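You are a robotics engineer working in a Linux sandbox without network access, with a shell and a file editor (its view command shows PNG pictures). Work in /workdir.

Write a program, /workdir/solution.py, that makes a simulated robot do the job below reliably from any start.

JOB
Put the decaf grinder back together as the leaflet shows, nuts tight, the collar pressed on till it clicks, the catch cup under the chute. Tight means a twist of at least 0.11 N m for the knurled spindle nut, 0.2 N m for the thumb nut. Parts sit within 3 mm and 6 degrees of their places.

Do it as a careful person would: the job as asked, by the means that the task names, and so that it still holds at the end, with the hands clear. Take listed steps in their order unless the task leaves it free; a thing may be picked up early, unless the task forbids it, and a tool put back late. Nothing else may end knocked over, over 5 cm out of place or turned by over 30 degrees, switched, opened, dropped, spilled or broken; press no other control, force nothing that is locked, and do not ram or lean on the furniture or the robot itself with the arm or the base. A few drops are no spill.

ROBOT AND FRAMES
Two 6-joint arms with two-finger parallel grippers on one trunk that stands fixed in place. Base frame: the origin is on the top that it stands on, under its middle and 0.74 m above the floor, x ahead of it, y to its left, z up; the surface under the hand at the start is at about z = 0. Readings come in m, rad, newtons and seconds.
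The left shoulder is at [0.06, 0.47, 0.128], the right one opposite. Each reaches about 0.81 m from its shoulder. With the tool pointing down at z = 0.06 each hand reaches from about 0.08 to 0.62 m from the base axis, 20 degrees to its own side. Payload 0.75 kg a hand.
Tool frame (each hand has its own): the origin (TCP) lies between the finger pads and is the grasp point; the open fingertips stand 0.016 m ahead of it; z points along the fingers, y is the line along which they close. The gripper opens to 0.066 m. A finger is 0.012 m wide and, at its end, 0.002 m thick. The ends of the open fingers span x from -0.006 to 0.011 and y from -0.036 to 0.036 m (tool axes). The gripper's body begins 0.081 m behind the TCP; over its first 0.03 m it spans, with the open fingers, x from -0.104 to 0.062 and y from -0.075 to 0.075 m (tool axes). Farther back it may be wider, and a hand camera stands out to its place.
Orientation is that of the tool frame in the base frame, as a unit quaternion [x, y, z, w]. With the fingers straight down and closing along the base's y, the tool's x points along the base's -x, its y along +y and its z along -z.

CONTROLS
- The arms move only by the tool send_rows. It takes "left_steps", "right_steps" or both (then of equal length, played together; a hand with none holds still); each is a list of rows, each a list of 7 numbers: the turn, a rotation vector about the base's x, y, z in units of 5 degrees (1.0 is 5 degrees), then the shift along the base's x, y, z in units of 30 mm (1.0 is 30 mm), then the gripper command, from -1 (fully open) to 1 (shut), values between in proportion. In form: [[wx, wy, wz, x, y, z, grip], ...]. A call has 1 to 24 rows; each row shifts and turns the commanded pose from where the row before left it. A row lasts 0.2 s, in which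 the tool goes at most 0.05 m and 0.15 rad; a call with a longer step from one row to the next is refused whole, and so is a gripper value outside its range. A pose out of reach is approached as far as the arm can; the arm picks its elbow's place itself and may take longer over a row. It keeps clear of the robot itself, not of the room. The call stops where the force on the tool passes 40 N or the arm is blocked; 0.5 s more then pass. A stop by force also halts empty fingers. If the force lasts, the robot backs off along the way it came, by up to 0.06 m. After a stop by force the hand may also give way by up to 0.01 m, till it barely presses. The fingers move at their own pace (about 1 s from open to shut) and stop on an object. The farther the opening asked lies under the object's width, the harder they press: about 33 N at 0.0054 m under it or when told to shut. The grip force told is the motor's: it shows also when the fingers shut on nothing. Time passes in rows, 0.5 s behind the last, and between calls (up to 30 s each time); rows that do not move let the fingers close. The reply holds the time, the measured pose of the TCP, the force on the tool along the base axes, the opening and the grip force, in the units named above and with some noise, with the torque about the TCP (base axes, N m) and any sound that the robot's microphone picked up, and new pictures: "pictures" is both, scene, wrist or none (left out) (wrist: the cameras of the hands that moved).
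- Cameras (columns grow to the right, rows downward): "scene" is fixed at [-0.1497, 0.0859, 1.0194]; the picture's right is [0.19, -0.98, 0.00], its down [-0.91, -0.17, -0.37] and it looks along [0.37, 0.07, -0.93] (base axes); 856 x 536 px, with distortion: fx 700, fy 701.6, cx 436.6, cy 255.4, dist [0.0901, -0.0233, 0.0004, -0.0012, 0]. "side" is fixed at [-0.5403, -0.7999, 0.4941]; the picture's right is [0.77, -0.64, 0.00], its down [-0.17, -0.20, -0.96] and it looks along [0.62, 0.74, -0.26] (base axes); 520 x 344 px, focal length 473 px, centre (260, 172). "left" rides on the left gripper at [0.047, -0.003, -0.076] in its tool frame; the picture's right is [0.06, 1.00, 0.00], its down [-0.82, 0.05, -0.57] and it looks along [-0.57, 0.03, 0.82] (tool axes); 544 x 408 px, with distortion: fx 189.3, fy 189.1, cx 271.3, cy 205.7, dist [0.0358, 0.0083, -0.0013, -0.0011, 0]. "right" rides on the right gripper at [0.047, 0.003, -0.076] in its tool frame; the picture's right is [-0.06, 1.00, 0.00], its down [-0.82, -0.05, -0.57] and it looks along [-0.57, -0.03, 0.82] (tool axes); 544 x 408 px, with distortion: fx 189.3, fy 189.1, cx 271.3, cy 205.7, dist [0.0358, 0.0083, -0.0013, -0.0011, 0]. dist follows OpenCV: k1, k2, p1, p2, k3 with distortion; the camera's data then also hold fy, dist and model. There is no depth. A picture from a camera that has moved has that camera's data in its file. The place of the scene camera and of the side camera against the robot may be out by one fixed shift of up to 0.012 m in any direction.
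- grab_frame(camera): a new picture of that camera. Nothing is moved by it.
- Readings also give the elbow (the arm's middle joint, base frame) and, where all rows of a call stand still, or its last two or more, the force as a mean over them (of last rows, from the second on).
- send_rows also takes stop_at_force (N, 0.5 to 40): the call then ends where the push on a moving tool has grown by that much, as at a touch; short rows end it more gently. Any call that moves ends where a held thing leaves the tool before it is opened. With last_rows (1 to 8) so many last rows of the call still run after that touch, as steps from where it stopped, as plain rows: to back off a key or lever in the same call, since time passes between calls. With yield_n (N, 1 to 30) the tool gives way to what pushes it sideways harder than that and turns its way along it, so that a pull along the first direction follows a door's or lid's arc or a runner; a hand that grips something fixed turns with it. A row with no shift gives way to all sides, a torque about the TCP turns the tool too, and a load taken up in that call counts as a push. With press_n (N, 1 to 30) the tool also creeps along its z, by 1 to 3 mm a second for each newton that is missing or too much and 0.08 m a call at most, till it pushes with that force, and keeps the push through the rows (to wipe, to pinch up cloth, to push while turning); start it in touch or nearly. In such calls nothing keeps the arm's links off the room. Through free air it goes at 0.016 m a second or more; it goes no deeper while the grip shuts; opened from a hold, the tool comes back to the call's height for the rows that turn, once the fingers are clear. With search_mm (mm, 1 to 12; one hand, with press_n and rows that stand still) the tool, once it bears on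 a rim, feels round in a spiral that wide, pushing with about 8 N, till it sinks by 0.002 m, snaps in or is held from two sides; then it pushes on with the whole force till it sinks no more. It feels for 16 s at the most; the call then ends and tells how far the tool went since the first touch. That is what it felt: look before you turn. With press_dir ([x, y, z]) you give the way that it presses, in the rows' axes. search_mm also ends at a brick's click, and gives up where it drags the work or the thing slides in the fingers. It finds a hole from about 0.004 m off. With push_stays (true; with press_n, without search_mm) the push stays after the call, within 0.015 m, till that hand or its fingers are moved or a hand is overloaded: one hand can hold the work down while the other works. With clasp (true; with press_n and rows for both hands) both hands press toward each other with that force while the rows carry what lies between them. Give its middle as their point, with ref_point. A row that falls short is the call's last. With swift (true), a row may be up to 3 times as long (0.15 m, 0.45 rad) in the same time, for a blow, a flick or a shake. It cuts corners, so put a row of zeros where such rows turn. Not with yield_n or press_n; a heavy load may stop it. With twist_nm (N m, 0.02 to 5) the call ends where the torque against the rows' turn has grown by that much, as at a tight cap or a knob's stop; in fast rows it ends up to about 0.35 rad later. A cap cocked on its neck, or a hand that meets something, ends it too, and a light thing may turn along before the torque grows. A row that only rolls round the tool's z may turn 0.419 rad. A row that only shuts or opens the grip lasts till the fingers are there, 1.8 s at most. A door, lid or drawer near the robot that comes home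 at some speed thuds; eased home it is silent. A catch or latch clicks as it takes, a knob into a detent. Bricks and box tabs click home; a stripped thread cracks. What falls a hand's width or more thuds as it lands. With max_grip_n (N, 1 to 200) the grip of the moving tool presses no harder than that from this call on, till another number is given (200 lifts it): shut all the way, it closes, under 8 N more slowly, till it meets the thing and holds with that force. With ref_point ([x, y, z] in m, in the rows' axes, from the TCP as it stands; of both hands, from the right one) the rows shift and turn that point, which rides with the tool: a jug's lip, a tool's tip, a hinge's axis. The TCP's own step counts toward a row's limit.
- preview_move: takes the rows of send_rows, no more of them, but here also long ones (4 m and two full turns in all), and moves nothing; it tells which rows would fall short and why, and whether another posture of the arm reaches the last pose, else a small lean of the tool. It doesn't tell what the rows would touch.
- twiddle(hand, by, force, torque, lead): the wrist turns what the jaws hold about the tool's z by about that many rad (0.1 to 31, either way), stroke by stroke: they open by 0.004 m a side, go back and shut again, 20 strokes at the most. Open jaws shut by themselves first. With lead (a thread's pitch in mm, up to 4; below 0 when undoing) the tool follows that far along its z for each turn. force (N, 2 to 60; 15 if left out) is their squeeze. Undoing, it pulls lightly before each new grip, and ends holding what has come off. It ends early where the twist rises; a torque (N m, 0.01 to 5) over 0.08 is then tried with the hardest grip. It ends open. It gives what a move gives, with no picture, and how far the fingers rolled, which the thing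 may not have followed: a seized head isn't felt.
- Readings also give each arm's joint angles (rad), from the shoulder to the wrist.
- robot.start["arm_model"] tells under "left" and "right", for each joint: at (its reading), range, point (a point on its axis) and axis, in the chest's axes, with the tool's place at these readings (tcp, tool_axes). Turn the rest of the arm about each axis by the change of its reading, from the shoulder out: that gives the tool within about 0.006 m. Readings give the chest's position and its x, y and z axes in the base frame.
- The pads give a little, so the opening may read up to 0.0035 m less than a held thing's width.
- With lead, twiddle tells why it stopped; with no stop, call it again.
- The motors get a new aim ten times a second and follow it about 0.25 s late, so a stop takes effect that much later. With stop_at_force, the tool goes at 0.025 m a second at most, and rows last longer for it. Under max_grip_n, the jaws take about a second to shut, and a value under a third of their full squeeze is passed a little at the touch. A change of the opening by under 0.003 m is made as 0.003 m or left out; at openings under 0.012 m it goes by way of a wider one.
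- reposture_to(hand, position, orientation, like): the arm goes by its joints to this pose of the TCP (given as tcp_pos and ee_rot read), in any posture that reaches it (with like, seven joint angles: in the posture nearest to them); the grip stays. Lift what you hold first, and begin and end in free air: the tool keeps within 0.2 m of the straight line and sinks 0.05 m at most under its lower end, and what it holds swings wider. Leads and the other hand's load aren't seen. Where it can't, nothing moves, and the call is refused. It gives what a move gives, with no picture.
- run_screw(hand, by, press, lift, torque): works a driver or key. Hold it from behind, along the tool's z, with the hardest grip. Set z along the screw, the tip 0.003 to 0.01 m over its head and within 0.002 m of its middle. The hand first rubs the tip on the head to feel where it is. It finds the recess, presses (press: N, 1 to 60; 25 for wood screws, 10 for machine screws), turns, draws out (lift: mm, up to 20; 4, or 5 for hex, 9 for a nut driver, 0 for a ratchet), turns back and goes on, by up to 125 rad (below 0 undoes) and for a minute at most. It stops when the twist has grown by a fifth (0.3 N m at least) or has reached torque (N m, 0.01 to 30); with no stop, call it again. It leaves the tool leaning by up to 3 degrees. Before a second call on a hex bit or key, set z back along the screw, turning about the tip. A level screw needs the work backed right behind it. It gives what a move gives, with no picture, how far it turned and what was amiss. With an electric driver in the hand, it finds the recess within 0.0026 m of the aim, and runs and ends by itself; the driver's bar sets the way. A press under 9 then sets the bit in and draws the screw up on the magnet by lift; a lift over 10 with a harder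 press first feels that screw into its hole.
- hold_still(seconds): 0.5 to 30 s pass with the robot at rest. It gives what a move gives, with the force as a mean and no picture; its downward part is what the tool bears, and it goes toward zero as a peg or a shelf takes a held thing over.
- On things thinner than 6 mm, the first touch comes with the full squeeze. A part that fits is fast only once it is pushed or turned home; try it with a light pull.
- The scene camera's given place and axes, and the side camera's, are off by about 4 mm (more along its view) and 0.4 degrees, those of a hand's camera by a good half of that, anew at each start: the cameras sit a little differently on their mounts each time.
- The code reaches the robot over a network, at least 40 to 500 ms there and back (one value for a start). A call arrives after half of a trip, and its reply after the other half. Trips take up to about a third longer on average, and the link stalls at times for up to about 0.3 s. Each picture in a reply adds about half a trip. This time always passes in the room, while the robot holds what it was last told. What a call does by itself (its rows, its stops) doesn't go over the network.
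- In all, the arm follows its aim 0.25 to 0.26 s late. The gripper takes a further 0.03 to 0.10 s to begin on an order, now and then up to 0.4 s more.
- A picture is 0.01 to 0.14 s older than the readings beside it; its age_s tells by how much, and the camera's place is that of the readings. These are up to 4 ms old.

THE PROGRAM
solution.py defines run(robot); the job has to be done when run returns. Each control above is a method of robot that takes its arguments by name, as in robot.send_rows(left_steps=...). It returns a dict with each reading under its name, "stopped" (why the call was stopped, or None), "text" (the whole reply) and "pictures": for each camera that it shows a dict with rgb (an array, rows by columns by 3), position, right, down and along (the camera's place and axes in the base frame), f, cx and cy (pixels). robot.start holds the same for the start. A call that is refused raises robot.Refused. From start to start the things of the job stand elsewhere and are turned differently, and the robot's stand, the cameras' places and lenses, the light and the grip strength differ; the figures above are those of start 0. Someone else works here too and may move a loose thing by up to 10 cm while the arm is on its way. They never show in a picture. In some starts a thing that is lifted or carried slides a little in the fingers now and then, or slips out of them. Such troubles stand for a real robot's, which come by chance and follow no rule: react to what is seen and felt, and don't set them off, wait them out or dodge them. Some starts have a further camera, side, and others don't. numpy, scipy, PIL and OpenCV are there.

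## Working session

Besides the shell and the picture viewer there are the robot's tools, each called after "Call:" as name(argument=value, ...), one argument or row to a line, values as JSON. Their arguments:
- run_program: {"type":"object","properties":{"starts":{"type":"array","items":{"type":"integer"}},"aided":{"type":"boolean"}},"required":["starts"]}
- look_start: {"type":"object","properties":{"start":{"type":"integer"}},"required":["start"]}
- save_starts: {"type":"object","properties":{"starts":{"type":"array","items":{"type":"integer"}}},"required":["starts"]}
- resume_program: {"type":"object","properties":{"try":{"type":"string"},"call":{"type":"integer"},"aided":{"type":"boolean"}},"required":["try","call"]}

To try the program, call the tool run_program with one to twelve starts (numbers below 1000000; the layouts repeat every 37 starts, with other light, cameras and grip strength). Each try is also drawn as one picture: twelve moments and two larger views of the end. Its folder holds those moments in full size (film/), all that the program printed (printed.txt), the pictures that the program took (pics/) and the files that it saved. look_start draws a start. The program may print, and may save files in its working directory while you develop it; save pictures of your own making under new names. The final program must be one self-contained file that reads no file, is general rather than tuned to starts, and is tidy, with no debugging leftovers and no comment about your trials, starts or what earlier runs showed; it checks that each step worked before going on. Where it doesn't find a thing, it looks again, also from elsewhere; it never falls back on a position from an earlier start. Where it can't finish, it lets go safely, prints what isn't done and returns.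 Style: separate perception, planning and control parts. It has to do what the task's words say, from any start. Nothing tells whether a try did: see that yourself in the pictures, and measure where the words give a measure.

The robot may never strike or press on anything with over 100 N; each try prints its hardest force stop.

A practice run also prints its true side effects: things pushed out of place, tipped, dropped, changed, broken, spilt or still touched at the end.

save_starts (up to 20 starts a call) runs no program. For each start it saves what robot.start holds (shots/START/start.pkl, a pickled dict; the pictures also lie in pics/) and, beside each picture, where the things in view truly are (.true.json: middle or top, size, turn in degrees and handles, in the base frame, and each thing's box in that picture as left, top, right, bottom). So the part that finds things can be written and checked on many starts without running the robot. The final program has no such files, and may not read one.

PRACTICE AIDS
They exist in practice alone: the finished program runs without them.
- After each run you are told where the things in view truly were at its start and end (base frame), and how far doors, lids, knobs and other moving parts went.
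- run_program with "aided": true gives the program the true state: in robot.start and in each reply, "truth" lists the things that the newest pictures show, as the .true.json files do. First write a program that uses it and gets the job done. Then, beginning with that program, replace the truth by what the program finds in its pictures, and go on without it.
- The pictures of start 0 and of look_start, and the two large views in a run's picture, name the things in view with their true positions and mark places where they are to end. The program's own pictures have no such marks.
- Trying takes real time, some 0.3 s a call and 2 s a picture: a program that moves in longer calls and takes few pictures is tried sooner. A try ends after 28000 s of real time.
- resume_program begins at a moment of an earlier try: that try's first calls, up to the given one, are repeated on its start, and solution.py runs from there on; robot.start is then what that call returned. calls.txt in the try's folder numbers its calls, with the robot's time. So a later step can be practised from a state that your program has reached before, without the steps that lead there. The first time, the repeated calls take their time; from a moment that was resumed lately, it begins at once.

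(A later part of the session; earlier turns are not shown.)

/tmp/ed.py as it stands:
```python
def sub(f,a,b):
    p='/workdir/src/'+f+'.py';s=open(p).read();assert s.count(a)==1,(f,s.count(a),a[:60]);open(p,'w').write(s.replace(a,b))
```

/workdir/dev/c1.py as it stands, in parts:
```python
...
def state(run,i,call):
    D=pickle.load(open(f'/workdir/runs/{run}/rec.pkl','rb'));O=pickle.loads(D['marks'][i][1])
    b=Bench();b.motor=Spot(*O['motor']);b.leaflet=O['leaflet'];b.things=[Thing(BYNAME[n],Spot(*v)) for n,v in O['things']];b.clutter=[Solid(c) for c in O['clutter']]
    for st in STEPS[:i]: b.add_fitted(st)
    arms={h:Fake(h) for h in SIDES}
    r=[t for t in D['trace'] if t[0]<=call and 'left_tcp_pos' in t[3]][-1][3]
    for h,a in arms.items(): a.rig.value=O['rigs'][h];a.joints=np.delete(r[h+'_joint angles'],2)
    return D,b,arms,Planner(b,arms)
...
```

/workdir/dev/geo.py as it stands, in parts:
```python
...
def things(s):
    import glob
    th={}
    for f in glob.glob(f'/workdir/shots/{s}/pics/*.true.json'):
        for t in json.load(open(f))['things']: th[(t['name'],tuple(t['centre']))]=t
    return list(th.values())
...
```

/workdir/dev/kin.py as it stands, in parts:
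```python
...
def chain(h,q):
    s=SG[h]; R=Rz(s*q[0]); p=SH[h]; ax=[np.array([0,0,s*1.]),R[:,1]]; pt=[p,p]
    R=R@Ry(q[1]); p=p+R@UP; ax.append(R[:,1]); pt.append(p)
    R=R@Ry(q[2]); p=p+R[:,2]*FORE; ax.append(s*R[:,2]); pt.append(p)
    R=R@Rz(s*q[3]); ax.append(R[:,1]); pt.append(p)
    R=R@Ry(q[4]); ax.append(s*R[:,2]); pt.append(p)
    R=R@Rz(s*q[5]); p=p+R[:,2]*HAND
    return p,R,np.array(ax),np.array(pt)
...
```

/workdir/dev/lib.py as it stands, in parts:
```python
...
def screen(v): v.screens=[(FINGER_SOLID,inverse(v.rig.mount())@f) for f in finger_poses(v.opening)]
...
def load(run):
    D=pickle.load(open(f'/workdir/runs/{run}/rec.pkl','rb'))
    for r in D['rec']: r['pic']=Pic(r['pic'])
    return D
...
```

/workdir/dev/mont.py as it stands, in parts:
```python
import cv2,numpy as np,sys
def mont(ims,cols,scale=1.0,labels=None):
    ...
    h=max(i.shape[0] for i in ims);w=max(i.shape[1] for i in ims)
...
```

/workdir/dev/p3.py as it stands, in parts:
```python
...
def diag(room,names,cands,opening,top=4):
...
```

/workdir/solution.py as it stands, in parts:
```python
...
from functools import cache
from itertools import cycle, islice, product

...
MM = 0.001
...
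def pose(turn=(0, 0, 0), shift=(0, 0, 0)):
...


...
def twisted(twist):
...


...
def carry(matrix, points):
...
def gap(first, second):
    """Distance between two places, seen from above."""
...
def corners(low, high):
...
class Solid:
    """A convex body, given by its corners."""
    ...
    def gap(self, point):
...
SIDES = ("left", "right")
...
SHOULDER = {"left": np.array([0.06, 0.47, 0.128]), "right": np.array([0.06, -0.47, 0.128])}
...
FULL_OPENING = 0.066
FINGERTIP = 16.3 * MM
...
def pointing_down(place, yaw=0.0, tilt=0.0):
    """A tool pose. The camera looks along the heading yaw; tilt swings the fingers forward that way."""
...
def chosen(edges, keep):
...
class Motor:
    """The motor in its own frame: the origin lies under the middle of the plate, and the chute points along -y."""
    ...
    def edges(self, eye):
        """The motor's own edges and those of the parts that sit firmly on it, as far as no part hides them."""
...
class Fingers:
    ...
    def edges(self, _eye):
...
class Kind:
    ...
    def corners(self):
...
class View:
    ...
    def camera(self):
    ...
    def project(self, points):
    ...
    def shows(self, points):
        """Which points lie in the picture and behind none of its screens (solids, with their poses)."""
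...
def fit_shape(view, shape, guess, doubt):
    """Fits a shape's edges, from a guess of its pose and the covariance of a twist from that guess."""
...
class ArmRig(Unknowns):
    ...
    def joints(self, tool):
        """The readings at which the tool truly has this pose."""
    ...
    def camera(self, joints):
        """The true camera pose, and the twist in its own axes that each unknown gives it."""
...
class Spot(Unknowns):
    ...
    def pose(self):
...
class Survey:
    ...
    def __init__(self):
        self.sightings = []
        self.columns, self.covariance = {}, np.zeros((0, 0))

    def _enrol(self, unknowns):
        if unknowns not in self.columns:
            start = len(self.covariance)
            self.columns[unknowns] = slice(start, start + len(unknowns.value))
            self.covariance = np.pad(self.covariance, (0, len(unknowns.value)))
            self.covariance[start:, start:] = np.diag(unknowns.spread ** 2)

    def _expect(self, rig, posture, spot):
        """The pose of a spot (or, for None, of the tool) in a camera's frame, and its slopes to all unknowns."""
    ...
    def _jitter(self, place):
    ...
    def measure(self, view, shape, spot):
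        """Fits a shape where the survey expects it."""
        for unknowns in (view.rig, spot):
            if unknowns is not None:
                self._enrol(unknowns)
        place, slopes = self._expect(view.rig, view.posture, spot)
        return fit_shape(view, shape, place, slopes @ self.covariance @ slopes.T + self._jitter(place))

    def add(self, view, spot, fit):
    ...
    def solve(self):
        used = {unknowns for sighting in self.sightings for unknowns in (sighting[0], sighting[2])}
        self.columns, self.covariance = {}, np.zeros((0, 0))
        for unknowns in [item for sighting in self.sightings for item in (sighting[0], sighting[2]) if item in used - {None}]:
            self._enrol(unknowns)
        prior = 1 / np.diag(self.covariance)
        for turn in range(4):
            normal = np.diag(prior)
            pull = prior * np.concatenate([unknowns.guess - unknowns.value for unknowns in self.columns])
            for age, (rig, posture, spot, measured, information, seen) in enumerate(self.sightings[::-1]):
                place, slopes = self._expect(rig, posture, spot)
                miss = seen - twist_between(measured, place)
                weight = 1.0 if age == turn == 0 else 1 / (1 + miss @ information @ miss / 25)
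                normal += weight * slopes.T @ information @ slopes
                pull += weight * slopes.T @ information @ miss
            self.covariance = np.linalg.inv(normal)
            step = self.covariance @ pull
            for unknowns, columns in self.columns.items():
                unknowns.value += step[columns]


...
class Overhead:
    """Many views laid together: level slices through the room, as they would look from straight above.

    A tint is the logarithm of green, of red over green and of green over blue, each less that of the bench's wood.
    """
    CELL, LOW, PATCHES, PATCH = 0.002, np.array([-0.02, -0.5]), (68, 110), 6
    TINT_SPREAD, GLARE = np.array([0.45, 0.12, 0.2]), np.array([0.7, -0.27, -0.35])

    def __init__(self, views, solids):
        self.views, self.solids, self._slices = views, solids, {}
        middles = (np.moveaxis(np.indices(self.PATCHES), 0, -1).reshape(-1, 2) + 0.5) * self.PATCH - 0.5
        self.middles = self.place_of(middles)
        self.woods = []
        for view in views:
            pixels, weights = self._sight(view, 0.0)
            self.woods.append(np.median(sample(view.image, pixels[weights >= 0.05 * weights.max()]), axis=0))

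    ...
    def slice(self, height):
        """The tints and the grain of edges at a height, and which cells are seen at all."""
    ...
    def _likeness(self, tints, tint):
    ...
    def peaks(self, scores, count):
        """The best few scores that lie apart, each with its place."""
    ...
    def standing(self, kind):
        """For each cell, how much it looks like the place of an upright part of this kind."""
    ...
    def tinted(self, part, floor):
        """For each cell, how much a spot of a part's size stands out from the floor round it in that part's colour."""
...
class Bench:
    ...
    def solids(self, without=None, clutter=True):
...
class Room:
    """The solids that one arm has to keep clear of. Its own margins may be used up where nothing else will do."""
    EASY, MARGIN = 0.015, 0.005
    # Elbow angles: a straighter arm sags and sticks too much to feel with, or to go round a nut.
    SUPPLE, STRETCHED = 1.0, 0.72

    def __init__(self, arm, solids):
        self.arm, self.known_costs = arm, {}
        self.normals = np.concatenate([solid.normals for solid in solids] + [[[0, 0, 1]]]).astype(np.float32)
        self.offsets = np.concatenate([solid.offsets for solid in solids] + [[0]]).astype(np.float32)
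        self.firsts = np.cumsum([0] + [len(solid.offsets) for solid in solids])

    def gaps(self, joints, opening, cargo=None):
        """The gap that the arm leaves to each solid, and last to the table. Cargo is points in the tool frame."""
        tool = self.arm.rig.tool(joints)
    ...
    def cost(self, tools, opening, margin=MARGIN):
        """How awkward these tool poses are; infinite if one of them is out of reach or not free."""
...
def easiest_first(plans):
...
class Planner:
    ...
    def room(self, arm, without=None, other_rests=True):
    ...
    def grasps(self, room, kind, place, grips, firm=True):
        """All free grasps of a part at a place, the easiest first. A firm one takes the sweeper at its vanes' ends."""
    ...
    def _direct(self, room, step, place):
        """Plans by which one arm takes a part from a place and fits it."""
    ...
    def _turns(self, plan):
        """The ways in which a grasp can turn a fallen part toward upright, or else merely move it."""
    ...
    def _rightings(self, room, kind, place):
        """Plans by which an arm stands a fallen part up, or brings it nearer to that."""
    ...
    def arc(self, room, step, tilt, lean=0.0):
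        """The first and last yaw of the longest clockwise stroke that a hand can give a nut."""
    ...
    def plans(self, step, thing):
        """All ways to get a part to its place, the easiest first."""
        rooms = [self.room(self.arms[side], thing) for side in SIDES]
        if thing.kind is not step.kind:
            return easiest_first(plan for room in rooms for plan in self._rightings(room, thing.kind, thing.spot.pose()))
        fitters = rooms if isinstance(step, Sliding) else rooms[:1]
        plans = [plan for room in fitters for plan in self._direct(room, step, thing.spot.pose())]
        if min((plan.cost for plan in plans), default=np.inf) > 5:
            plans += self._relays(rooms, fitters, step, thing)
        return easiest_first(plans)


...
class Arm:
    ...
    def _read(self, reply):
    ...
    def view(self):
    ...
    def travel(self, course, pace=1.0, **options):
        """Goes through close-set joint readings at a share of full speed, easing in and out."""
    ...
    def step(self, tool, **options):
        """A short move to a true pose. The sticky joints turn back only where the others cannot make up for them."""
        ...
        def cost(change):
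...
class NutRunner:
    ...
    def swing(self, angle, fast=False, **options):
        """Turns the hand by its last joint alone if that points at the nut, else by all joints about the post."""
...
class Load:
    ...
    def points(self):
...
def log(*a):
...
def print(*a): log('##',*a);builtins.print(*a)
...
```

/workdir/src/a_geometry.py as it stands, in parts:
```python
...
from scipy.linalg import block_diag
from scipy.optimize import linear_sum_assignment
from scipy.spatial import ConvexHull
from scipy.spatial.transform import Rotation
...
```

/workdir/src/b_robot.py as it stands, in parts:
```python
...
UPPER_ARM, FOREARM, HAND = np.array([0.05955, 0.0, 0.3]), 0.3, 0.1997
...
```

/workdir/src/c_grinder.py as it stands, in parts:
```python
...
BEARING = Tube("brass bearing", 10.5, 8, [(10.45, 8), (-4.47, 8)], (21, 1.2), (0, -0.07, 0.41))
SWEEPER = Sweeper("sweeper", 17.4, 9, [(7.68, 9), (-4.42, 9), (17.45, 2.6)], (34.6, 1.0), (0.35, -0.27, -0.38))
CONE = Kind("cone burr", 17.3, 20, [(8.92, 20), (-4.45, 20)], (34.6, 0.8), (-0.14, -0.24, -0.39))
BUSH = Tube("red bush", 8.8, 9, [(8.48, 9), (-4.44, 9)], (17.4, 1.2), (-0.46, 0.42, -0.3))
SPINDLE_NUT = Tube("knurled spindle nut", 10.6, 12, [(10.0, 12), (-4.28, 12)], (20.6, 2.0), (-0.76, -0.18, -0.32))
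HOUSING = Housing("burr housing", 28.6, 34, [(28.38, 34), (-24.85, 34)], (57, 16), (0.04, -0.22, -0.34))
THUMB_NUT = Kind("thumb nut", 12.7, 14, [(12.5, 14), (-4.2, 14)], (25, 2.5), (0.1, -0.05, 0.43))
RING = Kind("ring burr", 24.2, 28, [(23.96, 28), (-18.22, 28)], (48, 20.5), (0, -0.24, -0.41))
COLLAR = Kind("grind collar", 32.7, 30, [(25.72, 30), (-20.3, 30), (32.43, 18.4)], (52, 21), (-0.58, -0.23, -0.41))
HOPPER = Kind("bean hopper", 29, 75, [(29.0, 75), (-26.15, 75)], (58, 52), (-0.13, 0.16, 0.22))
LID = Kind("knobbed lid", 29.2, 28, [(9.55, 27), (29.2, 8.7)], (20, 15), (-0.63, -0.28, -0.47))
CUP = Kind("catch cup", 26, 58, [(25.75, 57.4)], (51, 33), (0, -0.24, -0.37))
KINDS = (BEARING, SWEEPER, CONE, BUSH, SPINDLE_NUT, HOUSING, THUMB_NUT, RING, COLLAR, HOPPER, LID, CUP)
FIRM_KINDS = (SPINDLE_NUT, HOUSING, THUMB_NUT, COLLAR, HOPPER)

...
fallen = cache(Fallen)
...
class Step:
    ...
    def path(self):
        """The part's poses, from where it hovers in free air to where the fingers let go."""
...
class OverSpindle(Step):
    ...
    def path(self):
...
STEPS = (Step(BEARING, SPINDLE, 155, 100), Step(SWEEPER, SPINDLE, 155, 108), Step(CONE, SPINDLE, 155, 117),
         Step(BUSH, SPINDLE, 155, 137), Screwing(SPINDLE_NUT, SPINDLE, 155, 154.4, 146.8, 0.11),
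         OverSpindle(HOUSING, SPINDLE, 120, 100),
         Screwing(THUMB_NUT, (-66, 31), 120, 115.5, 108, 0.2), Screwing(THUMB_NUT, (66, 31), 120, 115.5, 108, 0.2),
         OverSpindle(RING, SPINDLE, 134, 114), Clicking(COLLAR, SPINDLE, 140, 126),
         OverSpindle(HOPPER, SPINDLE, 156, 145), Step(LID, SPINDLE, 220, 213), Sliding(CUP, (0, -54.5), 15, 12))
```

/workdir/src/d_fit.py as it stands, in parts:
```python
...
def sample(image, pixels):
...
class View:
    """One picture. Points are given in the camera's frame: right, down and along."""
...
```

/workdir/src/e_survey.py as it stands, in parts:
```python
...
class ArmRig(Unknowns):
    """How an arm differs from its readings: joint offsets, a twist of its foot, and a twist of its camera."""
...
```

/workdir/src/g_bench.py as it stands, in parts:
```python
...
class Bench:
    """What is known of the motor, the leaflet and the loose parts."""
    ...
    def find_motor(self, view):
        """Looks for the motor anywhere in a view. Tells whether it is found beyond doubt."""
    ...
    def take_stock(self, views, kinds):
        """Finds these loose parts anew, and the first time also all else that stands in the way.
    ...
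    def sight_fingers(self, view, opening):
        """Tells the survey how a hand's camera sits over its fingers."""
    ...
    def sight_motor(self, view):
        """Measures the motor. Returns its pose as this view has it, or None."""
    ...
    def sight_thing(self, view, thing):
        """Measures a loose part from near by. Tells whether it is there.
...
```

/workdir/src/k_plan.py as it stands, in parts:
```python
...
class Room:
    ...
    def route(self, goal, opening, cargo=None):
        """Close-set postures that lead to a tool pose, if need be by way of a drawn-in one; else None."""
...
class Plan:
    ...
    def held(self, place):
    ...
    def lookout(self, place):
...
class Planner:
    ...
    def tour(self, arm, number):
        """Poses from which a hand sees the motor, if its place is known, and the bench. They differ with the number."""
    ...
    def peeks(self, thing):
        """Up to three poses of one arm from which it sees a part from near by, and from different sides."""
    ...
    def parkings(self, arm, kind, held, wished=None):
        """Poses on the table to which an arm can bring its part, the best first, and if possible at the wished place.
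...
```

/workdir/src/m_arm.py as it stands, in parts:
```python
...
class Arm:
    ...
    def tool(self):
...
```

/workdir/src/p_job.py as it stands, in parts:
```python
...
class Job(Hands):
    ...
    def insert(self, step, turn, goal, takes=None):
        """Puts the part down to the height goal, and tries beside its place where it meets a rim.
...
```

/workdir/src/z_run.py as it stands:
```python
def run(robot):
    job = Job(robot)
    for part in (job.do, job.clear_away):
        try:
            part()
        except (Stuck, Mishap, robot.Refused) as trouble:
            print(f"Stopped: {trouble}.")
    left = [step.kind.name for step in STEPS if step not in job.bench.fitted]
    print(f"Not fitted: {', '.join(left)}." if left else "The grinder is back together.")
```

```bash
cd /workdir; cat > /tmp/wrap.py <<'EOF'
import sys;sys.path.insert(0,'/tmp')
from ed import sub
sub('b_robot','''    lean = np.arctan2(np.hypot(*wrist[:2]), wrist[2]) - np.arctan2(FOREARM * np.sin(bend), upper + FOREARM * np.cos(bend))
''','''    lean = np.arctan2(np.hypot(*wrist[:2]), wrist[2])
    lean -= np.arctan2(FOREARM * np.sin(bend), upper + FOREARM * np.cos(bend))
''')
sub('b_robot','''np.linspace(elbow, wrist, 9), np.linspace(wrist, tool[:3, 3], 9)[1:3]]''','''np.linspace(elbow, wrist, 9),
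                  np.linspace(wrist, tool[:3, 3], 9)[1:3]]''')
sub('c_grinder','''        behind = body[0] + (body[0] - eye) * ((body[0][:, 2] - self.plate[1, 2]) / (eye[2] - body[0][:, 2]))[:, None]
''','''        behind = body[0] + (body[0] - eye) * ((body[0][:, 2] - self.plate[1, 2]) / (eye[2] - body[0][:, 2]))[:, None]
''')
EOF
python3 /tmp/wrap.py; awk 'length>120 {print FILENAME":"FNR": "$0}' src/*.py
```

```text
src/c_grinder.py:106:             edges.append(chosen(tip, (tip[0] - post) @ (eye - post) < 0.06 * self.stud_tip * np.linalg.norm(eye - post)))
src/c_grinder.py:114:     solid = Solid([[x, *corner] for x, corner in product((-width / 2, width / 2), ((0, 0), (lean, height), (depth, 0)))])
src/c_grinder.py:240:           LID: Build([(25.7, 0, 25.7, 6), (29.2, 6, 29.2, 9), (5.5, 9, 5.5, 16), (10, 16, 10, 28)], (0, 0), 7.5, (135, 180)),
src/d_fit.py:14:     """The direction of the edge at each pixel, as a vector at the doubled angle; it is short where the edge is faint."""
src/d_fit.py:82:         offsets = steps[best] + 0.25 * np.clip(0.5 * (before - after) / np.minimum(before - 2 * top + after, -1e-6), -1, 1)
src/d_fit.py:95:         slopes = np.stack([view.project(carry(place, self.points + 1e-5 * axis)) - self.pixels for axis in np.eye(3)], 2) / 1e-5
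src/d_fit.py:133:             _, sizes, ways = np.linalg.svd(outline.outward_motion @ root / np.sqrt(len(outline.points)), full_matrices=False)
src/e_survey.py:118:         for unknowns in [item for sighting in self.sightings for item in (sighting[0], sighting[2]) if item in used - {None}]:
src/f_overhead.py:34:         sharpness = view.focal[0] * MM * (camera[2, 3] - height) / np.linalg.norm(local, axis=1) / np.maximum(local[:, 2], 0.02)
src/f_overhead.py:50:             tints = np.log(np.where(seen[..., None], means[..., :3], 1)) @ np.float32([[0, 1, 0], [1, -1, 1], [0, 0, -1]])
src/f_overhead.py:91:         return (seen * (1.5 * along - 0.5 * np.linalg.norm(contrast, axis=2)) / np.maximum(strength, 1.5)).astype(np.float32)
src/f_overhead.py:102:         green = self._likeness(self.slice(Motor.body[1, 2] / 2)[0] * [0.6, 2.5, 1], np.multiply(Motor.tint, [0.6, 2.5, 1]))
src/f_overhead.py:128:         covered = cv2.morphologyEx((seen & ~wood)[:far - 8, :left - 8].astype(np.uint8), cv2.MORPH_OPEN, np.ones((9, 9)))
src/g_bench.py:52:             fit, spot = max(((self.survey.measure(view, self.shape, spot), spot) for spot in spots), key=lambda pair: pair[0].quality)
src/g_bench.py:69:         peaks = [(score, place, kind) for kind in set(missing) for score, place in overhead.peaks(overhead.standing(kind), 6)]
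src/g_bench.py:71:             if kind in missing and score > 0.17 and all(solid.gap([*place, 0.002]) > kind.radius / 2 for solid in self.solids()):
src/g_bench.py:84:             peaks += [(min(score, 0.6), place, floor) for score, place in overhead.peaks(overhead.tinted(part, floor), 40)]
src/g_bench.py:180:         fit, spot = max(((self.survey.measure(view, kind, spot), spot) for spot in spots), key=lambda pair: pair[0].quality)
src/k_plan.py:55:         ends = [(self.arm.rig.tool(joints)[:3, 3], self.gaps(joints, opening, cargo) - 2 * MM) for joints in (start, end)]
src/k_plan.py:59:             course = np.concatenate([np.linspace(a, b, 2 + int(np.abs((b - a) * [1, 1, 1, .5, .5, .3]).max() / 0.04))[1:]
src/k_plan.py:110:     return pointing_down(carry(place, [0, 0, middle]), yaw, tilt) @ pose(shift=(-across, 0, (middle - low) / np.cos(tilt) - FINGERTIP))
src/k_plan.py:202:                    "right": ((0.42, -0.1, 0.6), (0.45, -0.24, 0.3), (0.33, -0.12, 1.5), (0.14, -0.17, 0), (0.3, -0.28, 1.5))}
src/k_plan.py:214:         bones = [Solid(corners(centre - radius, centre + radius)) for centre, radius in zip(centres, radii) if radius > 0.02]
src/k_plan.py:256:         known, plans = room.known_costs, self.grasps(room, step.kind, place, self.FITTING_GRIPS.get(type(step), self.GRIPS))
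src/k_plan.py:273:                 if min(costs) == np.inf or not (onward := [plan for fitter in fitters for plan in self._direct(fitter, step, spot)]):
src/k_plan.py:276:                 plans += [replace(plan, cost=plan.cost + rest.get(plan.tilt, np.inf) + 1, relay=spot) for plan in grasps]
src/k_plan.py:295:         for plan in [plan for grasp in self.grasps(room, kind, place, self.TURNING_GRIPS) for plan in self._turns(grasp)]:
src/k_plan.py:310:         reaches = np.array([np.linalg.norm((points - SHOULDER[side])[:, :2], axis=1) for side in (room.arm.side, "left")])
src/k_plan.py:345:             if room.cost([tool], FULL_OPENING) < 1.2 and room.gaps(room.arm.rig.joints(tool), FULL_OPENING).min() > 0.03:
src/k_plan.py:358:         tools = [self._lookout(room, np.add(place, [0.04 * change, 0, 0]), yaw + 0.3 * change, tilt) for place, yaw, tilt in wishes]
src/k_plan.py:369:                 options.append((room.cost([tool], FULL_OPENING, 0.0) + 3 * abs(tilt - 0.3) + 20 * height, yaw, arm, tool))
src/k_plan.py:388:                 cost += min([40] + [plan.cost for room in rooms for plan in self._rightings(room, rest, end) if plan.turned])
src/k_plan.py:398:             return easiest_first(plan for room in rooms for plan in self._rightings(room, thing.kind, thing.spot.pose()))
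src/m_arm.py:12:     FIRST = np.array([[0, 0, 2.8, 0], [9, 75, 8, 22], [0, 0, 6, 0], [0, 0, 2.5, 0], [-1, 0, 4, 0], [0, 0, 2.8, 0]]) * 1e-3
src/m_arm.py:95:             self._read(self.robot.send_rows(**{self.side + "_steps": rows[first:first + 24]}, pictures="none", **options))
src/m_arm.py:147:         lengths = np.maximum(np.linalg.norm(steps[:, :3], axis=1) / self.ROW_TURN, np.linalg.norm(steps[:, 3:], axis=1) / self.ROW_SHIFT)
src/m_arm.py:158:         return self.travel([self.rig.joints(start @ twisted(share * twist)) for share in np.linspace(0, 1, 11)[1:]], pace, **options)
src/m_arm.py:172:         change = min((np.linalg.solve(used.T @ used + 0.012 ** 2 * np.eye(6), used.T @ miss) for used in choices), key=cost)
src/m_arm.py:313:         while len(twists) < 16 and self.yaw > self.arc[1] and gap(arm.tool[:3, 3], start) < 0.002 and twists[-1] < wanted:
src/p_job.py:286:     NUDGES = [*circle(1.1 * MM, count=6)[[0, 3, 1, 4, 2, 5], :2], *circle(2.2 * MM, count=8)[[0, 4, 2, 6, 1, 5, 3, 7], :2]]
src/p_job.py:408:         """Looks from above at a part on the motor. Returns the shift that it still needs, or None if that does not show."""
```

```bash
cd /workdir; diff -r src /tmp/src_bak6 | head -30
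```

```text
diff -r src/b_robot.py /tmp/src_bak6/b_robot.py
61,62c61
<     lean = np.arctan2(np.hypot(*wrist[:2]), wrist[2])
<     lean -= np.arctan2(FOREARM * np.sin(bend), upper + FOREARM * np.cos(bend))
---
>     lean = np.arctan2(np.hypot(*wrist[:2]), wrist[2]) - np.arctan2(FOREARM * np.sin(bend), upper + FOREARM * np.cos(bend))
108,109c107
<     bones = np.r_[np.linspace(shoulder, elbow, 6)[4:], np.linspace(elbow, wrist, 9),
<                   np.linspace(wrist, tool[:3, 3], 9)[1:3]]
---
>     bones = np.r_[np.linspace(shoulder, elbow, 6)[4:], np.linspace(elbow, wrist, 9), np.linspace(wrist, tool[:3, 3], 9)[1:3]]
```

```bash
cd /workdir; cat > /tmp/wrap.py <<'EOF'
import sys;sys.path.insert(0,'/tmp')
from ed import sub
sub('c_grinder','''            edges.append(chosen(tip, (tip[0] - post) @ (eye - post) < 0.06 * self.stud_tip * np.linalg.norm(eye - post)))
''','''            toward = (eye - post) / np.linalg.norm(eye - post)
            edges.append(chosen(tip, (tip[0] - post) @ toward < 0.06 * self.stud_tip))
''')
sub('c_grinder','''    solid = Solid([[x, *corner] for x, corner in product((-width / 2, width / 2), ((0, 0), (lean, height), (depth, 0)))])
''','''    profile = ((0, 0), (lean, height), (depth, 0))
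    solid = Solid([[x, *corner] for x, corner in product((-width / 2, width / 2), profile)])
''')
sub('c_grinder','''(10, 16, 10, 28)], (0, 0), 7.5, (135, 180)),''','''(10, 16, 10, 28)],
                     (0, 0), 7.5, (135, 180)),''')
sub('d_fit','''The direction of the edge at each pixel, as a vector at the doubled angle; it is short where the edge is faint.''','''The direction of the edge at each pixel, as a vector at the doubled angle that is short for a faint edge.''')
sub('d_fit','''        offsets = steps[best] + 0.25 * np.clip(0.5 * (before - after) / np.minimum(before - 2 * top + after, -1e-6), -1, 1)
''','''        curvature = np.minimum(before - 2 * top + after, -1e-6)
        offsets = steps[best] + 0.25 * np.clip(0.5 * (before - after) / curvature, -1, 1)
''')
sub('d_fit','''        slopes = np.stack([view.project(carry(place, self.points + 1e-5 * axis)) - self.pixels for axis in np.eye(3)], 2) / 1e-5
''','''        nudged = np.stack([view.project(carry(place, self.points + 1e-5 * axis)) for axis in np.eye(3)], axis=2)
        slopes = (nudged - self.pixels[..., None]) / 1e-5
''')
sub('d_fit','''            _, sizes, ways = np.linalg.svd(outline.outward_motion @ root / np.sqrt(len(outline.points)), full_matrices=False)
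''','''            motion = outline.outward_motion @ root / np.sqrt(len(outline.points))
            _, sizes, ways = np.linalg.svd(motion, full_matrices=False)
''')
sub('e_survey','''        used = {unknowns for sighting in self.sightings for unknowns in (sighting[0], sighting[2])}
        self.columns, self.covariance = {}, np.zeros((0, 0))
        for unknowns in [item for sighting in self.sightings for item in (sighting[0], sighting[2]) if item in used - {None}]:
            self._enrol(unknowns)
''','''        self.columns, self.covariance = {}, np.zeros((0, 0))
        for rig, _, spot, *_ in self.sightings:
            self._enrol(rig, spot)
''')
sub('e_survey','''    def _enrol(self, unknowns):
        if unknowns not in self.columns:
            start = len(self.covariance)
            self.columns[unknowns] = slice(start, start + len(unknowns.value))
            self.covariance = np.pad(self.covariance, (0, len(unknowns.value)))
            self.covariance[start:, start:] = np.diag(unknowns.spread ** 2)
''','''    def _enrol(self, rig, spot):
        for unknowns in (rig, spot):
            if unknowns is not None and unknowns not in self.columns:
                start = len(self.covariance)
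                self.columns[unknowns] = slice(start, start + len(unknowns.value))
                self.covariance = np.pad(self.covariance, (0, len(unknowns.value)))
                self.covariance[start:, start:] = np.diag(unknowns.spread ** 2)
''')
sub('e_survey','''        for unknowns in (view.rig, spot):
            if unknowns is not None:
                self._enrol(unknowns)
        place, slopes = self._expect(view.rig, view.posture, spot)
        return fit_shape(view, shape, place, slopes @ self.covariance @ slopes.T + self._jitter(place))
''','''        self._enrol(view.rig, spot)
        place, slopes = self._expect(view.rig, view.posture, spot)
        return fit_shape(view, shape, place, slopes @ self.covariance @ slopes.T + self._jitter(place))

    def best_of(self, view, shape, spots):
        """The best fit of a shape at any of these spots, and that spot."""
        return max(((self.measure(view, shape, spot), spot) for spot in spots), key=lambda pair: pair[0].quality)
''')
sub('f_overhead','''        sharpness = view.focal[0] * MM * (camera[2, 3] - height) / np.linalg.norm(local, axis=1) / np.maximum(local[:, 2], 0.02)
''','''        steepness = (camera[2, 3] - height) / np.linalg.norm(local, axis=1)
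        sharpness = view.focal[0] * MM * steepness / np.maximum(local[:, 2], 0.02)
''')
sub('f_overhead','''            tints = np.log(np.where(seen[..., None], means[..., :3], 1)) @ np.float32([[0, 1, 0], [1, -1, 1], [0, 0, -1]])
''','''            tints = np.log(np.where(seen[..., None], means[..., :3], 1)) @ self.RGB_TO_TINT
''')
sub('f_overhead','''np.array([0.7, -0.27, -0.35])
''','''np.array([0.7, -0.27, -0.35])
    RGB_TO_TINT = np.float32([[0, 1, 0], [1, -1, 1], [0, 0, -1]])
''')
sub('f_overhead','''        return (seen * (1.5 * along - 0.5 * np.linalg.norm(contrast, axis=2)) / np.maximum(strength, 1.5)).astype(np.float32)
''','''        scores = (1.5 * along - 0.5 * np.linalg.norm(contrast, axis=2)) / np.maximum(strength, 1.5)
        return (seen * scores).astype(np.float32)
''')
sub('f_overhead','''        green = self._likeness(self.slice(Motor.body[1, 2] / 2)[0] * [0.6, 2.5, 1], np.multiply(Motor.tint, [0.6, 2.5, 1]))
''','''        stress = np.array([0.6, 2.5, 1])
        green = self._likeness(self.slice(Motor.body[1, 2] / 2)[0] * stress, Motor.tint * stress)
''')
sub('f_overhead','''        covered = cv2.morphologyEx((seen & ~wood)[:far - 8, :left - 8].astype(np.uint8), cv2.MORPH_OPEN, np.ones((9, 9)))
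''','''        covered = (seen & ~wood)[:far - 8, :left - 8].astype(np.uint8)
        covered = cv2.morphologyEx(covered, cv2.MORPH_OPEN, np.ones((9, 9)))
''')
sub('g_bench','''            fit, spot = max(((self.survey.measure(view, self.shape, spot), spot) for spot in spots), key=lambda pair: pair[0].quality)
''','''            fit, _ = self.survey.best_of(view, self.shape, spots)
''')
sub('g_bench','''        fit, spot = max(((self.survey.measure(view, kind, spot), spot) for spot in spots), key=lambda pair: pair[0].quality)
''','''        fit, spot = self.survey.best_of(view, kind, spots)
''')
sub('g_bench','''        peaks = [(score, place, kind) for kind in set(missing) for score, place in overhead.peaks(overhead.standing(kind), 6)]
''','''        peaks = [(*peak, kind) for kind in set(missing) for peak in overhead.peaks(overhead.standing(kind), 6)]
''')
sub('g_bench','''            if kind in missing and score > 0.17 and all(solid.gap([*place, 0.002]) > kind.radius / 2 for solid in self.solids()):
''','''            wanted = kind in missing and score > 0.17
            if wanted and all(solid.gap([*place, 0.002]) > kind.radius / 2 for solid in self.solids()):
''')
sub('g_bench','''            peaks += [(min(score, 0.6), place, floor) for score, place in overhead.peaks(overhead.tinted(part, floor), 40)]
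''','''            blots = overhead.peaks(overhead.tinted(part, floor), 40)
            peaks += [(min(score, 0.6), place, floor) for score, place in blots]
''')
sub('k_plan','''        ends = [(self.arm.rig.tool(joints)[:3, 3], self.gaps(joints, opening, cargo) - 2 * MM) for joints in (start, end)]
''','''        ends = [(self.arm.rig.tool(each)[:3, 3], self.gaps(each, opening, cargo) - 2 * MM) for each in (start, end)]
''')
sub('k_plan','''            course = np.concatenate([np.linspace(a, b, 2 + int(np.abs((b - a) * [1, 1, 1, .5, .5, .3]).max() / 0.04))[1:]
''','''            course = np.concatenate([np.linspace(a, b, 2 + int(np.abs((b - a) / self.STRIDES).max()))[1:]
''')
sub('k_plan','''    SUPPLE, STRETCHED = 1.0, 0.72
''','''    SUPPLE, STRETCHED = 1.0, 0.72
    STRIDES = 0.04 / np.array([1, 1, 1, 0.5, 0.5, 0.3])
''')
sub('k_plan','''    return pointing_down(carry(place, [0, 0, middle]), yaw, tilt) @ pose(shift=(-across, 0, (middle - low) / np.cos(tilt) - FINGERTIP))
''','''    ahead = (middle - low) / np.cos(tilt) - FINGERTIP
    return pointing_down(carry(place, [0, 0, middle]), yaw, tilt) @ pose(shift=(-across, 0, ahead))
''')
sub('k_plan','''(0.14, -0.17, 0), (0.3, -0.28, 1.5))}''','''(0.14, -0.17, 0),
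                             (0.3, -0.28, 1.5))}''')
sub('k_plan','''        bones = [Solid(corners(centre - radius, centre + radius)) for centre, radius in zip(centres, radii) if radius > 0.02]
''','''        bones = [Solid(corners(ball - radius, ball + radius)) for ball, radius in zip(centres, radii) if radius > 0.02]
''')
sub('k_plan','''        known, plans = room.known_costs, self.grasps(room, step.kind, place, self.FITTING_GRIPS.get(type(step), self.GRIPS))
''','''        known = room.known_costs
        plans = self.grasps(room, step.kind, place, self.FITTING_GRIPS.get(type(step), self.GRIPS))
''')
sub('k_plan','''                if min(costs) == np.inf or not (onward := [plan for fitter in fitters for plan in self._direct(fitter, step, spot)]):
                    continue
                rest = dict(zip([plan.tilt for plan in firsts], np.array(costs) + min(plan.cost for plan in onward)))
                plans += [replace(plan, cost=plan.cost + rest.get(plan.tilt, np.inf) + 1, relay=spot) for plan in grasps]
''','''                if min(costs) == np.inf:
                    continue
                onward = [plan.cost for fitter in fitters for plan in self._direct(fitter, step, spot)]
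                if not onward:
                    continue
                rest = dict(zip([plan.tilt for plan in firsts], np.array(costs) + min(onward)))
                plans += [replace(plan, cost=plan.cost + rest[plan.tilt] + 1, relay=spot)
                          for plan in grasps if plan.tilt in rest]
''')
sub('k_plan','''        for plan in [plan for grasp in self.grasps(room, kind, place, self.TURNING_GRIPS) for plan in self._turns(grasp)]:
''','''        for plan in chain.from_iterable(map(self._turns, self.grasps(room, kind, place, self.TURNING_GRIPS))):
''')
sub('a_geometry','from itertools import cycle','from itertools import chain, cycle')
sub('k_plan','''        reaches = np.array([np.linalg.norm((points - SHOULDER[side])[:, :2], axis=1) for side in (room.arm.side, "left")])
''','''        reaches = np.array([gap(points.T, SHOULDER[side]) for side in (room.arm.side, "left")])
''')
sub('k_plan','''            if room.cost([tool], FULL_OPENING) < 1.2 and room.gaps(room.arm.rig.joints(tool), FULL_OPENING).min() > 0.03:
''','''            easy = room.cost([tool], FULL_OPENING) < 1.2
            if easy and room.gaps(room.arm.rig.joints(tool), FULL_OPENING).min() > 0.03:
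''')
sub('k_plan','''yaw + 0.3 * change, tilt) for place, yaw, tilt in wishes]''','''yaw + 0.3 * change, tilt)
                 for place, yaw, tilt in wishes]''')
sub('k_plan','''                options.append((room.cost([tool], FULL_OPENING, 0.0) + 3 * abs(tilt - 0.3) + 20 * height, yaw, arm, tool))
''','''                cost = room.cost([tool], FULL_OPENING, 0.0) + 3 * abs(tilt - 0.3) + 20 * height
                options.append((cost, yaw, arm, tool))
''')
sub('k_plan','''                cost += min([40] + [plan.cost for room in rooms for plan in self._rightings(room, rest, end) if plan.turned])
''','''                onward = [plan.cost for room in rooms for plan in self._rightings(room, rest, end) if plan.turned]
                cost += min([40, *onward])
''')
sub('k_plan','''        rooms = [self.room(self.arms[side], thing) for side in SIDES]
        if thing.kind is not step.kind:
            return easiest_first(plan for room in rooms for plan in self._rightings(room, thing.kind, thing.spot.pose()))
''','''        rooms, place = [self.room(self.arms[side], thing) for side in SIDES], thing.spot.pose()
        if thing.kind is not step.kind:
            return easiest_first(plan for room in rooms for plan in self._rightings(room, thing.kind, place))
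''')
sub('k_plan','''for plan in self._direct(room, step, thing.spot.pose())]''','''for plan in self._direct(room, step, place)]''')
sub('m_arm','''    FIRST = np.array([[0, 0, 2.8, 0], [9, 75, 8, 22], [0, 0, 6, 0], [0, 0, 2.5, 0], [-1, 0, 4, 0], [0, 0, 2.8, 0]]) * 1e-3
    SPREAD = np.array([[2, 0, 1, 0], [8, 20, 3, 8], [8, 30, 2, 5], [2, 30, 1, 0], [4, 30, 1, 5], [2, 0, 1, 0]]) * 1e-3
''','''    FIRST = 1e-3 * np.array([[0, 0, 2.8, 0], [9, 75, 8, 22], [0, 0, 6, 0],
                             [0, 0, 2.5, 0], [-1, 0, 4, 0], [0, 0, 2.8, 0]])
    SPREAD = 1e-3 * np.array([[2, 0, 1, 0], [8, 20, 3, 8], [8, 30, 2, 5],
                              [2, 30, 1, 0], [4, 30, 1, 5], [2, 0, 1, 0]])
''')
sub('m_arm','''            self._read(self.robot.send_rows(**{self.side + "_steps": rows[first:first + 24]}, pictures="none", **options))
''','''            steps = {self.side + "_steps": rows[first:first + 24]}
            self._read(self.robot.send_rows(**steps, pictures="none", **options))
''')
sub('m_arm','''        lengths = np.maximum(np.linalg.norm(steps[:, :3], axis=1) / self.ROW_TURN, np.linalg.norm(steps[:, 3:], axis=1) / self.ROW_SHIFT)
''','''        lengths = (np.linalg.norm(steps.reshape(-1, 2, 3), axis=2) / [self.ROW_TURN, self.ROW_SHIFT]).max(axis=1)
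''')
sub('m_arm','''        return self.travel([self.rig.joints(start @ twisted(share * twist)) for share in np.linspace(0, 1, 11)[1:]], pace, **options)
''','''        course = [self.rig.joints(start @ twisted(share * twist)) for share in np.linspace(0, 1, 11)[1:]]
        return self.travel(course, pace, **options)
''')
sub('m_arm','''        change = min((np.linalg.solve(used.T @ used + 0.012 ** 2 * np.eye(6), used.T @ miss) for used in choices), key=cost)
''','''        damping = 0.012 ** 2 * np.eye(6)
        change = min((np.linalg.solve(used.T @ used + damping, used.T @ miss) for used in choices), key=cost)
''')
sub('m_arm','''        while len(twists) < 16 and self.yaw > self.arc[1] and gap(arm.tool[:3, 3], start) < 0.002 and twists[-1] < wanted:
            if self.swing(-0.05):
''','''        while len(twists) < 16 and twists[-1] < wanted:
            if self.yaw <= self.arc[1] or gap(arm.tool[:3, 3], start) >= 0.002 or self.swing(-0.05):
''')
sub('p_job','''[[0, 3, 1, 4, 2, 5], :2], *circle''','''[[0, 3, 1, 4, 2, 5], :2],
              *circle''')
sub('p_job','''Looks from above at a part on the motor. Returns the shift that it still needs, or None if that does not show.''','''Looks from above at a part on the motor. Returns the shift that it still needs, if that shows.''')
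EOF
python3 /tmp/wrap.py; awk 'length>120 {print FILENAME":"FNR": "$0}' src/*.py
cat > dev/final.sh <<'EOF'
#!/bin/bash
cd /workdir; cat src/[a-z]_*.py | grep -v -E '^\s+self\.last = |\.score = score$' > solution.py; python3 -m py_compile solution.py && rm -rf __pycache__
EOF
chmod +x dev/final.sh; dev/final.sh; python3 - <<'EOF'
import ast,re,collections
s=open('/workdir/solution.py').read();t=ast.parse(s)
names=collections.Counter(re.findall(r'[A-Za-z_]\w*',s))
d=set()
for n in ast.walk(t):
    if isinstance(n,(ast.FunctionDef,ast.ClassDef)): d.add(n.name)
    elif isinstance(n,ast.Name) and isinstance(n.ctx,ast.Store): d.add(n.id)
    elif isinstance(n,ast.Attribute) and isinstance(n.ctx,ast.Store): d.add(n.attr)
    elif isinstance(n,ast.alias): d.add((n.asname or n.name))
print([x for x in d if names[x]==1])
EOF
wc solution.py; grep -n "self.last\|\.score" solution.py
```

```text
['linear_sum_assignment', 'KINDS']
  2532  14578 124915 solution.py
```

```bash
cd /workdir; python3 - <<'EOF'
import sys;sys.path.insert(0,'/tmp')
from ed import sub
sub('a_geometry','from scipy.optimize import linear_sum_assignment\n','')
sub('c_grinder','KINDS = (BEARING, SWEEPER, CONE, BUSH, SPINDLE_NUT, HOUSING, THUMB_NUT, RING, COLLAR, HOPPER, LID, CUP)\n','')
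sub('z_run','(Stuck, Mishap, robot.Refused)','(Stuck, Mishap, robot.Refused, np.linalg.LinAlgError)')
p='/workdir/dev/h.py';s=open(p).read()
s=s.replace("BYNAME=","KINDS = (BEARING, SWEEPER, CONE, BUSH, SPINDLE_NUT, HOUSING, THUMB_NUT, RING, COLLAR, HOPPER, LID, CUP)\nBYNAME=",1);open(p,'w').write(s)
EOF
cat dev/lib.py; cat dev/c1.py | head -40; ls runs/043_start30; head -c 600 runs/043_start30/log.txt
```

```text
"""dev: loads the source parts into one namespace + helpers"""
import glob,pickle,json,time,sys
sys.path.insert(0,'/workdir/dev')
for f in sorted(glob.glob('/workdir/src/[a-y]_*.py')): exec(compile(open(f).read(),f,'exec'))
from mont import mont
from geo import bright,zoom,things
np.set_printoptions(precision=2,suppress=True,linewidth=200)
BYNAME={k.name:k for k in KINDS}
def given(c):
    T=np.eye(4);R=np.array([c['right'],c['down'],c['along']],float).T;u,_,v=np.linalg.svd(R);T[:3,:3]=u@v;T[:3,3]=c['position'];return T
def oldview(r,rig):
    h=r['hand'];T=given(r['pic'])@inverse(camera_mount(h));T[:3,3]=r['read'][h+'_tcp_pos']
    v=View(r['pic'],rig,backward(h,T));v.opening=r['read'][h+'_opening'];v.rgb=r['pic']['rgb'];return v
def screen(v): v.screens=[(FINGER_SOLID,inverse(v.rig.mount())@f) for f in finger_poses(v.opening)]
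def dots(v,items,k=2,g=0.6):
    im=cv2.resize(bright(v.rgb,g),None,fx=k,fy=k,interpolation=cv2.INTER_CUBIC)
    for it in items:
        px=it if isinstance(it,np.ndarray) else Outline(v,*it).pixels
        for u in px: cv2.circle(im,tuple(np.round(((u+.5)*k-.5)*8).astype(int)),7,(0,255,0),-1,cv2.LINE_AA,3)
    return im
class Pic(dict):
    def __missing__(s,k):
        if k!='rgb': raise KeyError(k)
        return cv2.imdecode(s['jpg'],1)
def load(run):
    D=pickle.load(open(f'/workdir/runs/{run}/rec.pkl','rb'))
    for r in D['rec']: r['pic']=Pic(r['pic'])
    return D
def recview(r,rigvalue=None):
    h=r['hand']
    if h in SIDES:
        rig=ArmRig(h);rig.value=(r['rig'] if rigvalue is None else rigvalue).copy();v=View(r['pic'],rig,r['q']);v.opening=r['opening'];screen(v)
    else: v=View(r['pic'],FixedRig(),given_pose(r['pic']))
    v.rgb=r['pic']['rgb'];return v
def truepose(r,name,k=0):
    t=r['truth'][name][k];return upright(*t['centre'][:2],t['foot_top_z'][0],np.radians(t['yaw']))
from p1 import *
def state(run,i,call):
    D=pickle.load(open(f'/workdir/runs/{run}/rec.pkl','rb'));O=pickle.loads(D['marks'][i][1])
    b=Bench();b.motor=Spot(*O['motor']);b.leaflet=O['leaflet'];b.things=[Thing(BYNAME[n],Spot(*v)) for n,v in O['things']];b.clutter=[Solid(c) for c in O['clutter']]
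    for st in STEPS[:i]: b.add_fitted(st)
    arms={h:Fake(h) for h in SIDES}
    r=[t for t in D['trace'] if t[0]<=call and 'left_tcp_pos' in t[3]][-1][3]
    for h,a in arms.items(): a.rig.value=O['rigs'][h];a.joints=np.delete(r[h+'_joint angles'],2)
    return D,b,arms,Planner(b,arms)
if __name__=='__main__':
  for run,call in(('031_start11',901),('031_start27',852)):
    D,b,arms,P=state(run,12,call);b.things=[];held=[r for r in D['rec'] if r['held'] is not None][-1]['held'];a=arms['left']
    place=P.parking(a,CUP,held);room=P.room(a,other_rests=False)
    c,turn=P.placing(P.room(a),CUP,held,[lifted(place,HOVER),place]);goal=lifted(place,HOVER)@upright(yaw=turn)@inverse(held)
    cargo=carry(held,CUP.solids[0].points);s,e=a.joints,a.rig.joints(goal);print(place[:2,3],c,s,e,len(room.firsts),len(b.clutter))
    for h in (.15,.24,.36):
        st=[s,room.raised(s,h),room.raised(e,h),e];G=np.array([room.gaps(j,.05,cargo) for p,q in zip(st,st[1:]) for j in np.linspace(p,q,15)])
        print(h,np.unravel_index(G.argmin(),G.shape),G.min().round(3),G.shape)
calls.txt
film
film.png
log.txt
pics
printed.txt
rec.pkl
solution.py
== brass bearing call 4 real 6s
  48 stock burr 0.63/1 hous 0.60/2 nut 0.58/2 swee 0.57/2 nut 0.56/1 bear 0.50/2 bush 0.47/0 nut 0.47/1 burr 0.45/2 lid 0.43/1 coll 0.42/3 hopp 0.42/4 cup 0.41/3 13 of 13
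  52 plan left cost 1.2 yaw -0.26 tilt 0.0 lift 0.0 skew -0.262 None  at [310.82 394.03   0.  ] [[0.312, 0.393, 0.004]]
  62 load q 0.94 0.94 px 0.1 [ 0.  1. -0. -0. -0.  0.] 0.0209  
  62 motor q 1.00 share 0.63 moved [ 1.9 -0.   0.1  0.1]
  64 load q 0.97 0.97 px 0.2 [ 1.  5. -0.  0. -0.  0.] 0.0209  
  64 motor q 1.00 share 0.56 moved [-0.9 -0.1 -0.2  0. ]
  86 load q 0.35 0.47 px 2.6 [ -67.
```

```bash
cd /workdir; sed -i 's/^BYNAME=/KINDS = (BEARING, SWEEPER, CONE, BUSH, SPINDLE_NUT, HOUSING, THUMB_NUT, RING, COLLAR, HOPPER, LID, CUP)\nBYNAME=/' dev/lib.py; sed -i "s#glob.glob('/workdir/src/\[a-y\]_\*.py')#glob.glob(__import__('os').environ.get('SRC','/workdir/src')+'/[a-y]_*.py')#" dev/lib.py; grep -n "class Fake" -A8 dev/p1.py
cat > dev/g1.py <<'EOF'
from c1 import *
D=load('043_start30');rigs={h:ArmRig(h) for h in SIDES};b=Bench();V=[]
for r in D['rec']:
    if r['tour']==0 and r['hand'] in SIDES:
        v=View(r['pic'],rigs[r['hand']],r['q']);v.opening=r['opening'];screen(v)
        if r['tag'].startswith('find_motor'): print(b.find_motor(v),b.motor.value*1000)
        else:
            if len(V)<2: b.sight_fingers(v,v.opening)
            b.sight_motor(v);V.append(v)
b.lost[CUP]=None
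L=b.take_stock(V,[s.kind for s in STEPS]);print(b.motor.value*1000,sorted((t.kind.name[-4:],*(t.spot.value*1000).round(1).tolist()) for t in b.things),[s.value*1000 for s in L[CUP]],len(b.clutter))
print(b.sight_thing(V[0],b.things[0]),b.last)
D,b,arms,P=state('043_start30',0,48)
for st in STEPS[::3]:
    t=[t for t in b.things if t.kind is st.kind][0];pl=P.plans(st,t);p=pl[0];print(len(pl),p.cost,p.relay is None,len(P.peeks(t)),len(P.room(p.arm).route(p.lookout(t.spot.pose()),.05)),len(P.tour(p.arm,0)))
t=[t for t in b.things if t.kind is RING][0];t.kind=fallen(RING,np.pi/2);pl=P.plans(STEPS[8],t);print(len(pl),pl[0].cost,len(P.parkings(pl[0].arm,pl[0].turned[0],pl[0].held(t.spot.pose()))))
EOF
cd dev; export OMP_NUM_THREADS=1 OPENBLAS_NUM_THREADS=1; (SRC=/tmp/src_bak6 python3 g1.py > /tmp/o1 2>&1 &  python3 g1.py > /tmp/o2 2>&1; wait); diff /tmp/o1 /tmp/o2 && echo same; tail -7 /tmp/o2 | cut -c1-200
```

```text
8:class Fake:
9-    def __init__(s,side): s.side=side;s.rig=ArmRig(side);s.opening=.066;s.park()
10-    def park(s):
11-        a=.0 if s.side=='left' else .6;s.joints=s.rig.joints(pointing_down(SHOULDER[s.side]*[1,1,0]+[.2*np.cos(a),.2*np.sin(a),.27],a))
12-    @property
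13-    def tool(s): return s.rig.tool(s.joints)
14-def bench_of(T):
15-    b=Bench()
16-    for t in T:
same
  File "/workdir/dev/g1.py", line 13, in <module>
    D,b,arms,P=state('043_start30',0,48)
               ~~~~~^^^^^^^^^^^^^^^^^^^^
  File "/workdir/dev/c1.py", line 3, in state
    D=pickle.load(open(f'/workdir/runs/{run}/rec.pkl','rb'));O=pickle.loads(D['marks'][i][1])
                                                                            ~~~~~~~~~~^^^
KeyError: 0
```

```bash
cd /workdir/dev; sed -i "s/state('043_start30',0,48)/state('043_start30',1,48)/; s/STEPS\[::3\]/STEPS[1::2]/" g1.py; export OMP_NUM_THREADS=1 OPENBLAS_NUM_THREADS=1; (SRC=/tmp/src_bak6 python3 g1.py > /tmp/o1 2>&1 &  python3 g1.py > /tmp/o2 2>&1; wait); diff /tmp/o1 /tmp/o2 && echo same; cat /tmp/o2 | cut -c1-160; cd ..; dev/final.sh; python3 -c "import solution"; rm -rf __pycache__
```

```text
same
True [312.15 186.66 209.55]
[313.35 180.76 179.55] [(' lid', 200.0, -44.0, 0.0), (' nut', 218.0, -120.0, 0.0), (' nut', 248.0, 420.0, 0.0), (' nut', 296.0, 320.0, 0.0), ('burr', 118.0, 210
False 0.0
24 0.7627708591212841 True 3 13 10
104 1.2083212798106309 True 3 40 10
112 0.13017427485945268 True 3 17 10
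86 4.806626737372154 False 3 16 9
122 0.6087593056334593 True 3 30 10
128 0.020007052853813524 True 3 35 10
Traceback (most recent call last):
  File "/workdir/dev/g1.py", line 16, in <module>
    t=[t for t in b.things if t.kind is RING][0];t.kind=fallen(RING,np.pi/2);pl=P.plans(STEPS[8],t);print(len(pl),pl[0].cost,len(P.parkings(pl[0].arm,pl[0].turn
                                                                                                                                                      ~~~~~~~~~~
TypeError: 'NoneType' object is not subscriptable
```

```bash
python3 -c "
import random
r=random.SystemRandom();L=r.sample(range(37),37);print([l+37*r.randrange(5,20000) for l in L]);print(L)" | tee /workdir/dev/starts.txt
```

```text
[626109, 622129, 389835, 355414, 530109, 683614, 269087, 607496, 298536, 323096, 103550, 247996, 2504, 491671, 399043, 272642, 244281, 140317, 387692, 414862, 478942, 462268, 131280, 344646, 737637, 724787, 582137, 637482, 515836, 513298, 333070, 400304, 545787, 51623, 152276, 84137, 489527]
[32, 11, 3, 29, 10, 2, 23, 30, 20, 12, 24, 22, 25, 15, 35, 26, 7, 13, 6, 18, 14, 27, 4, 28, 5, 31, 16, 9, 19, 34, 33, 1, 0, 8, 21, 36, 17]
```

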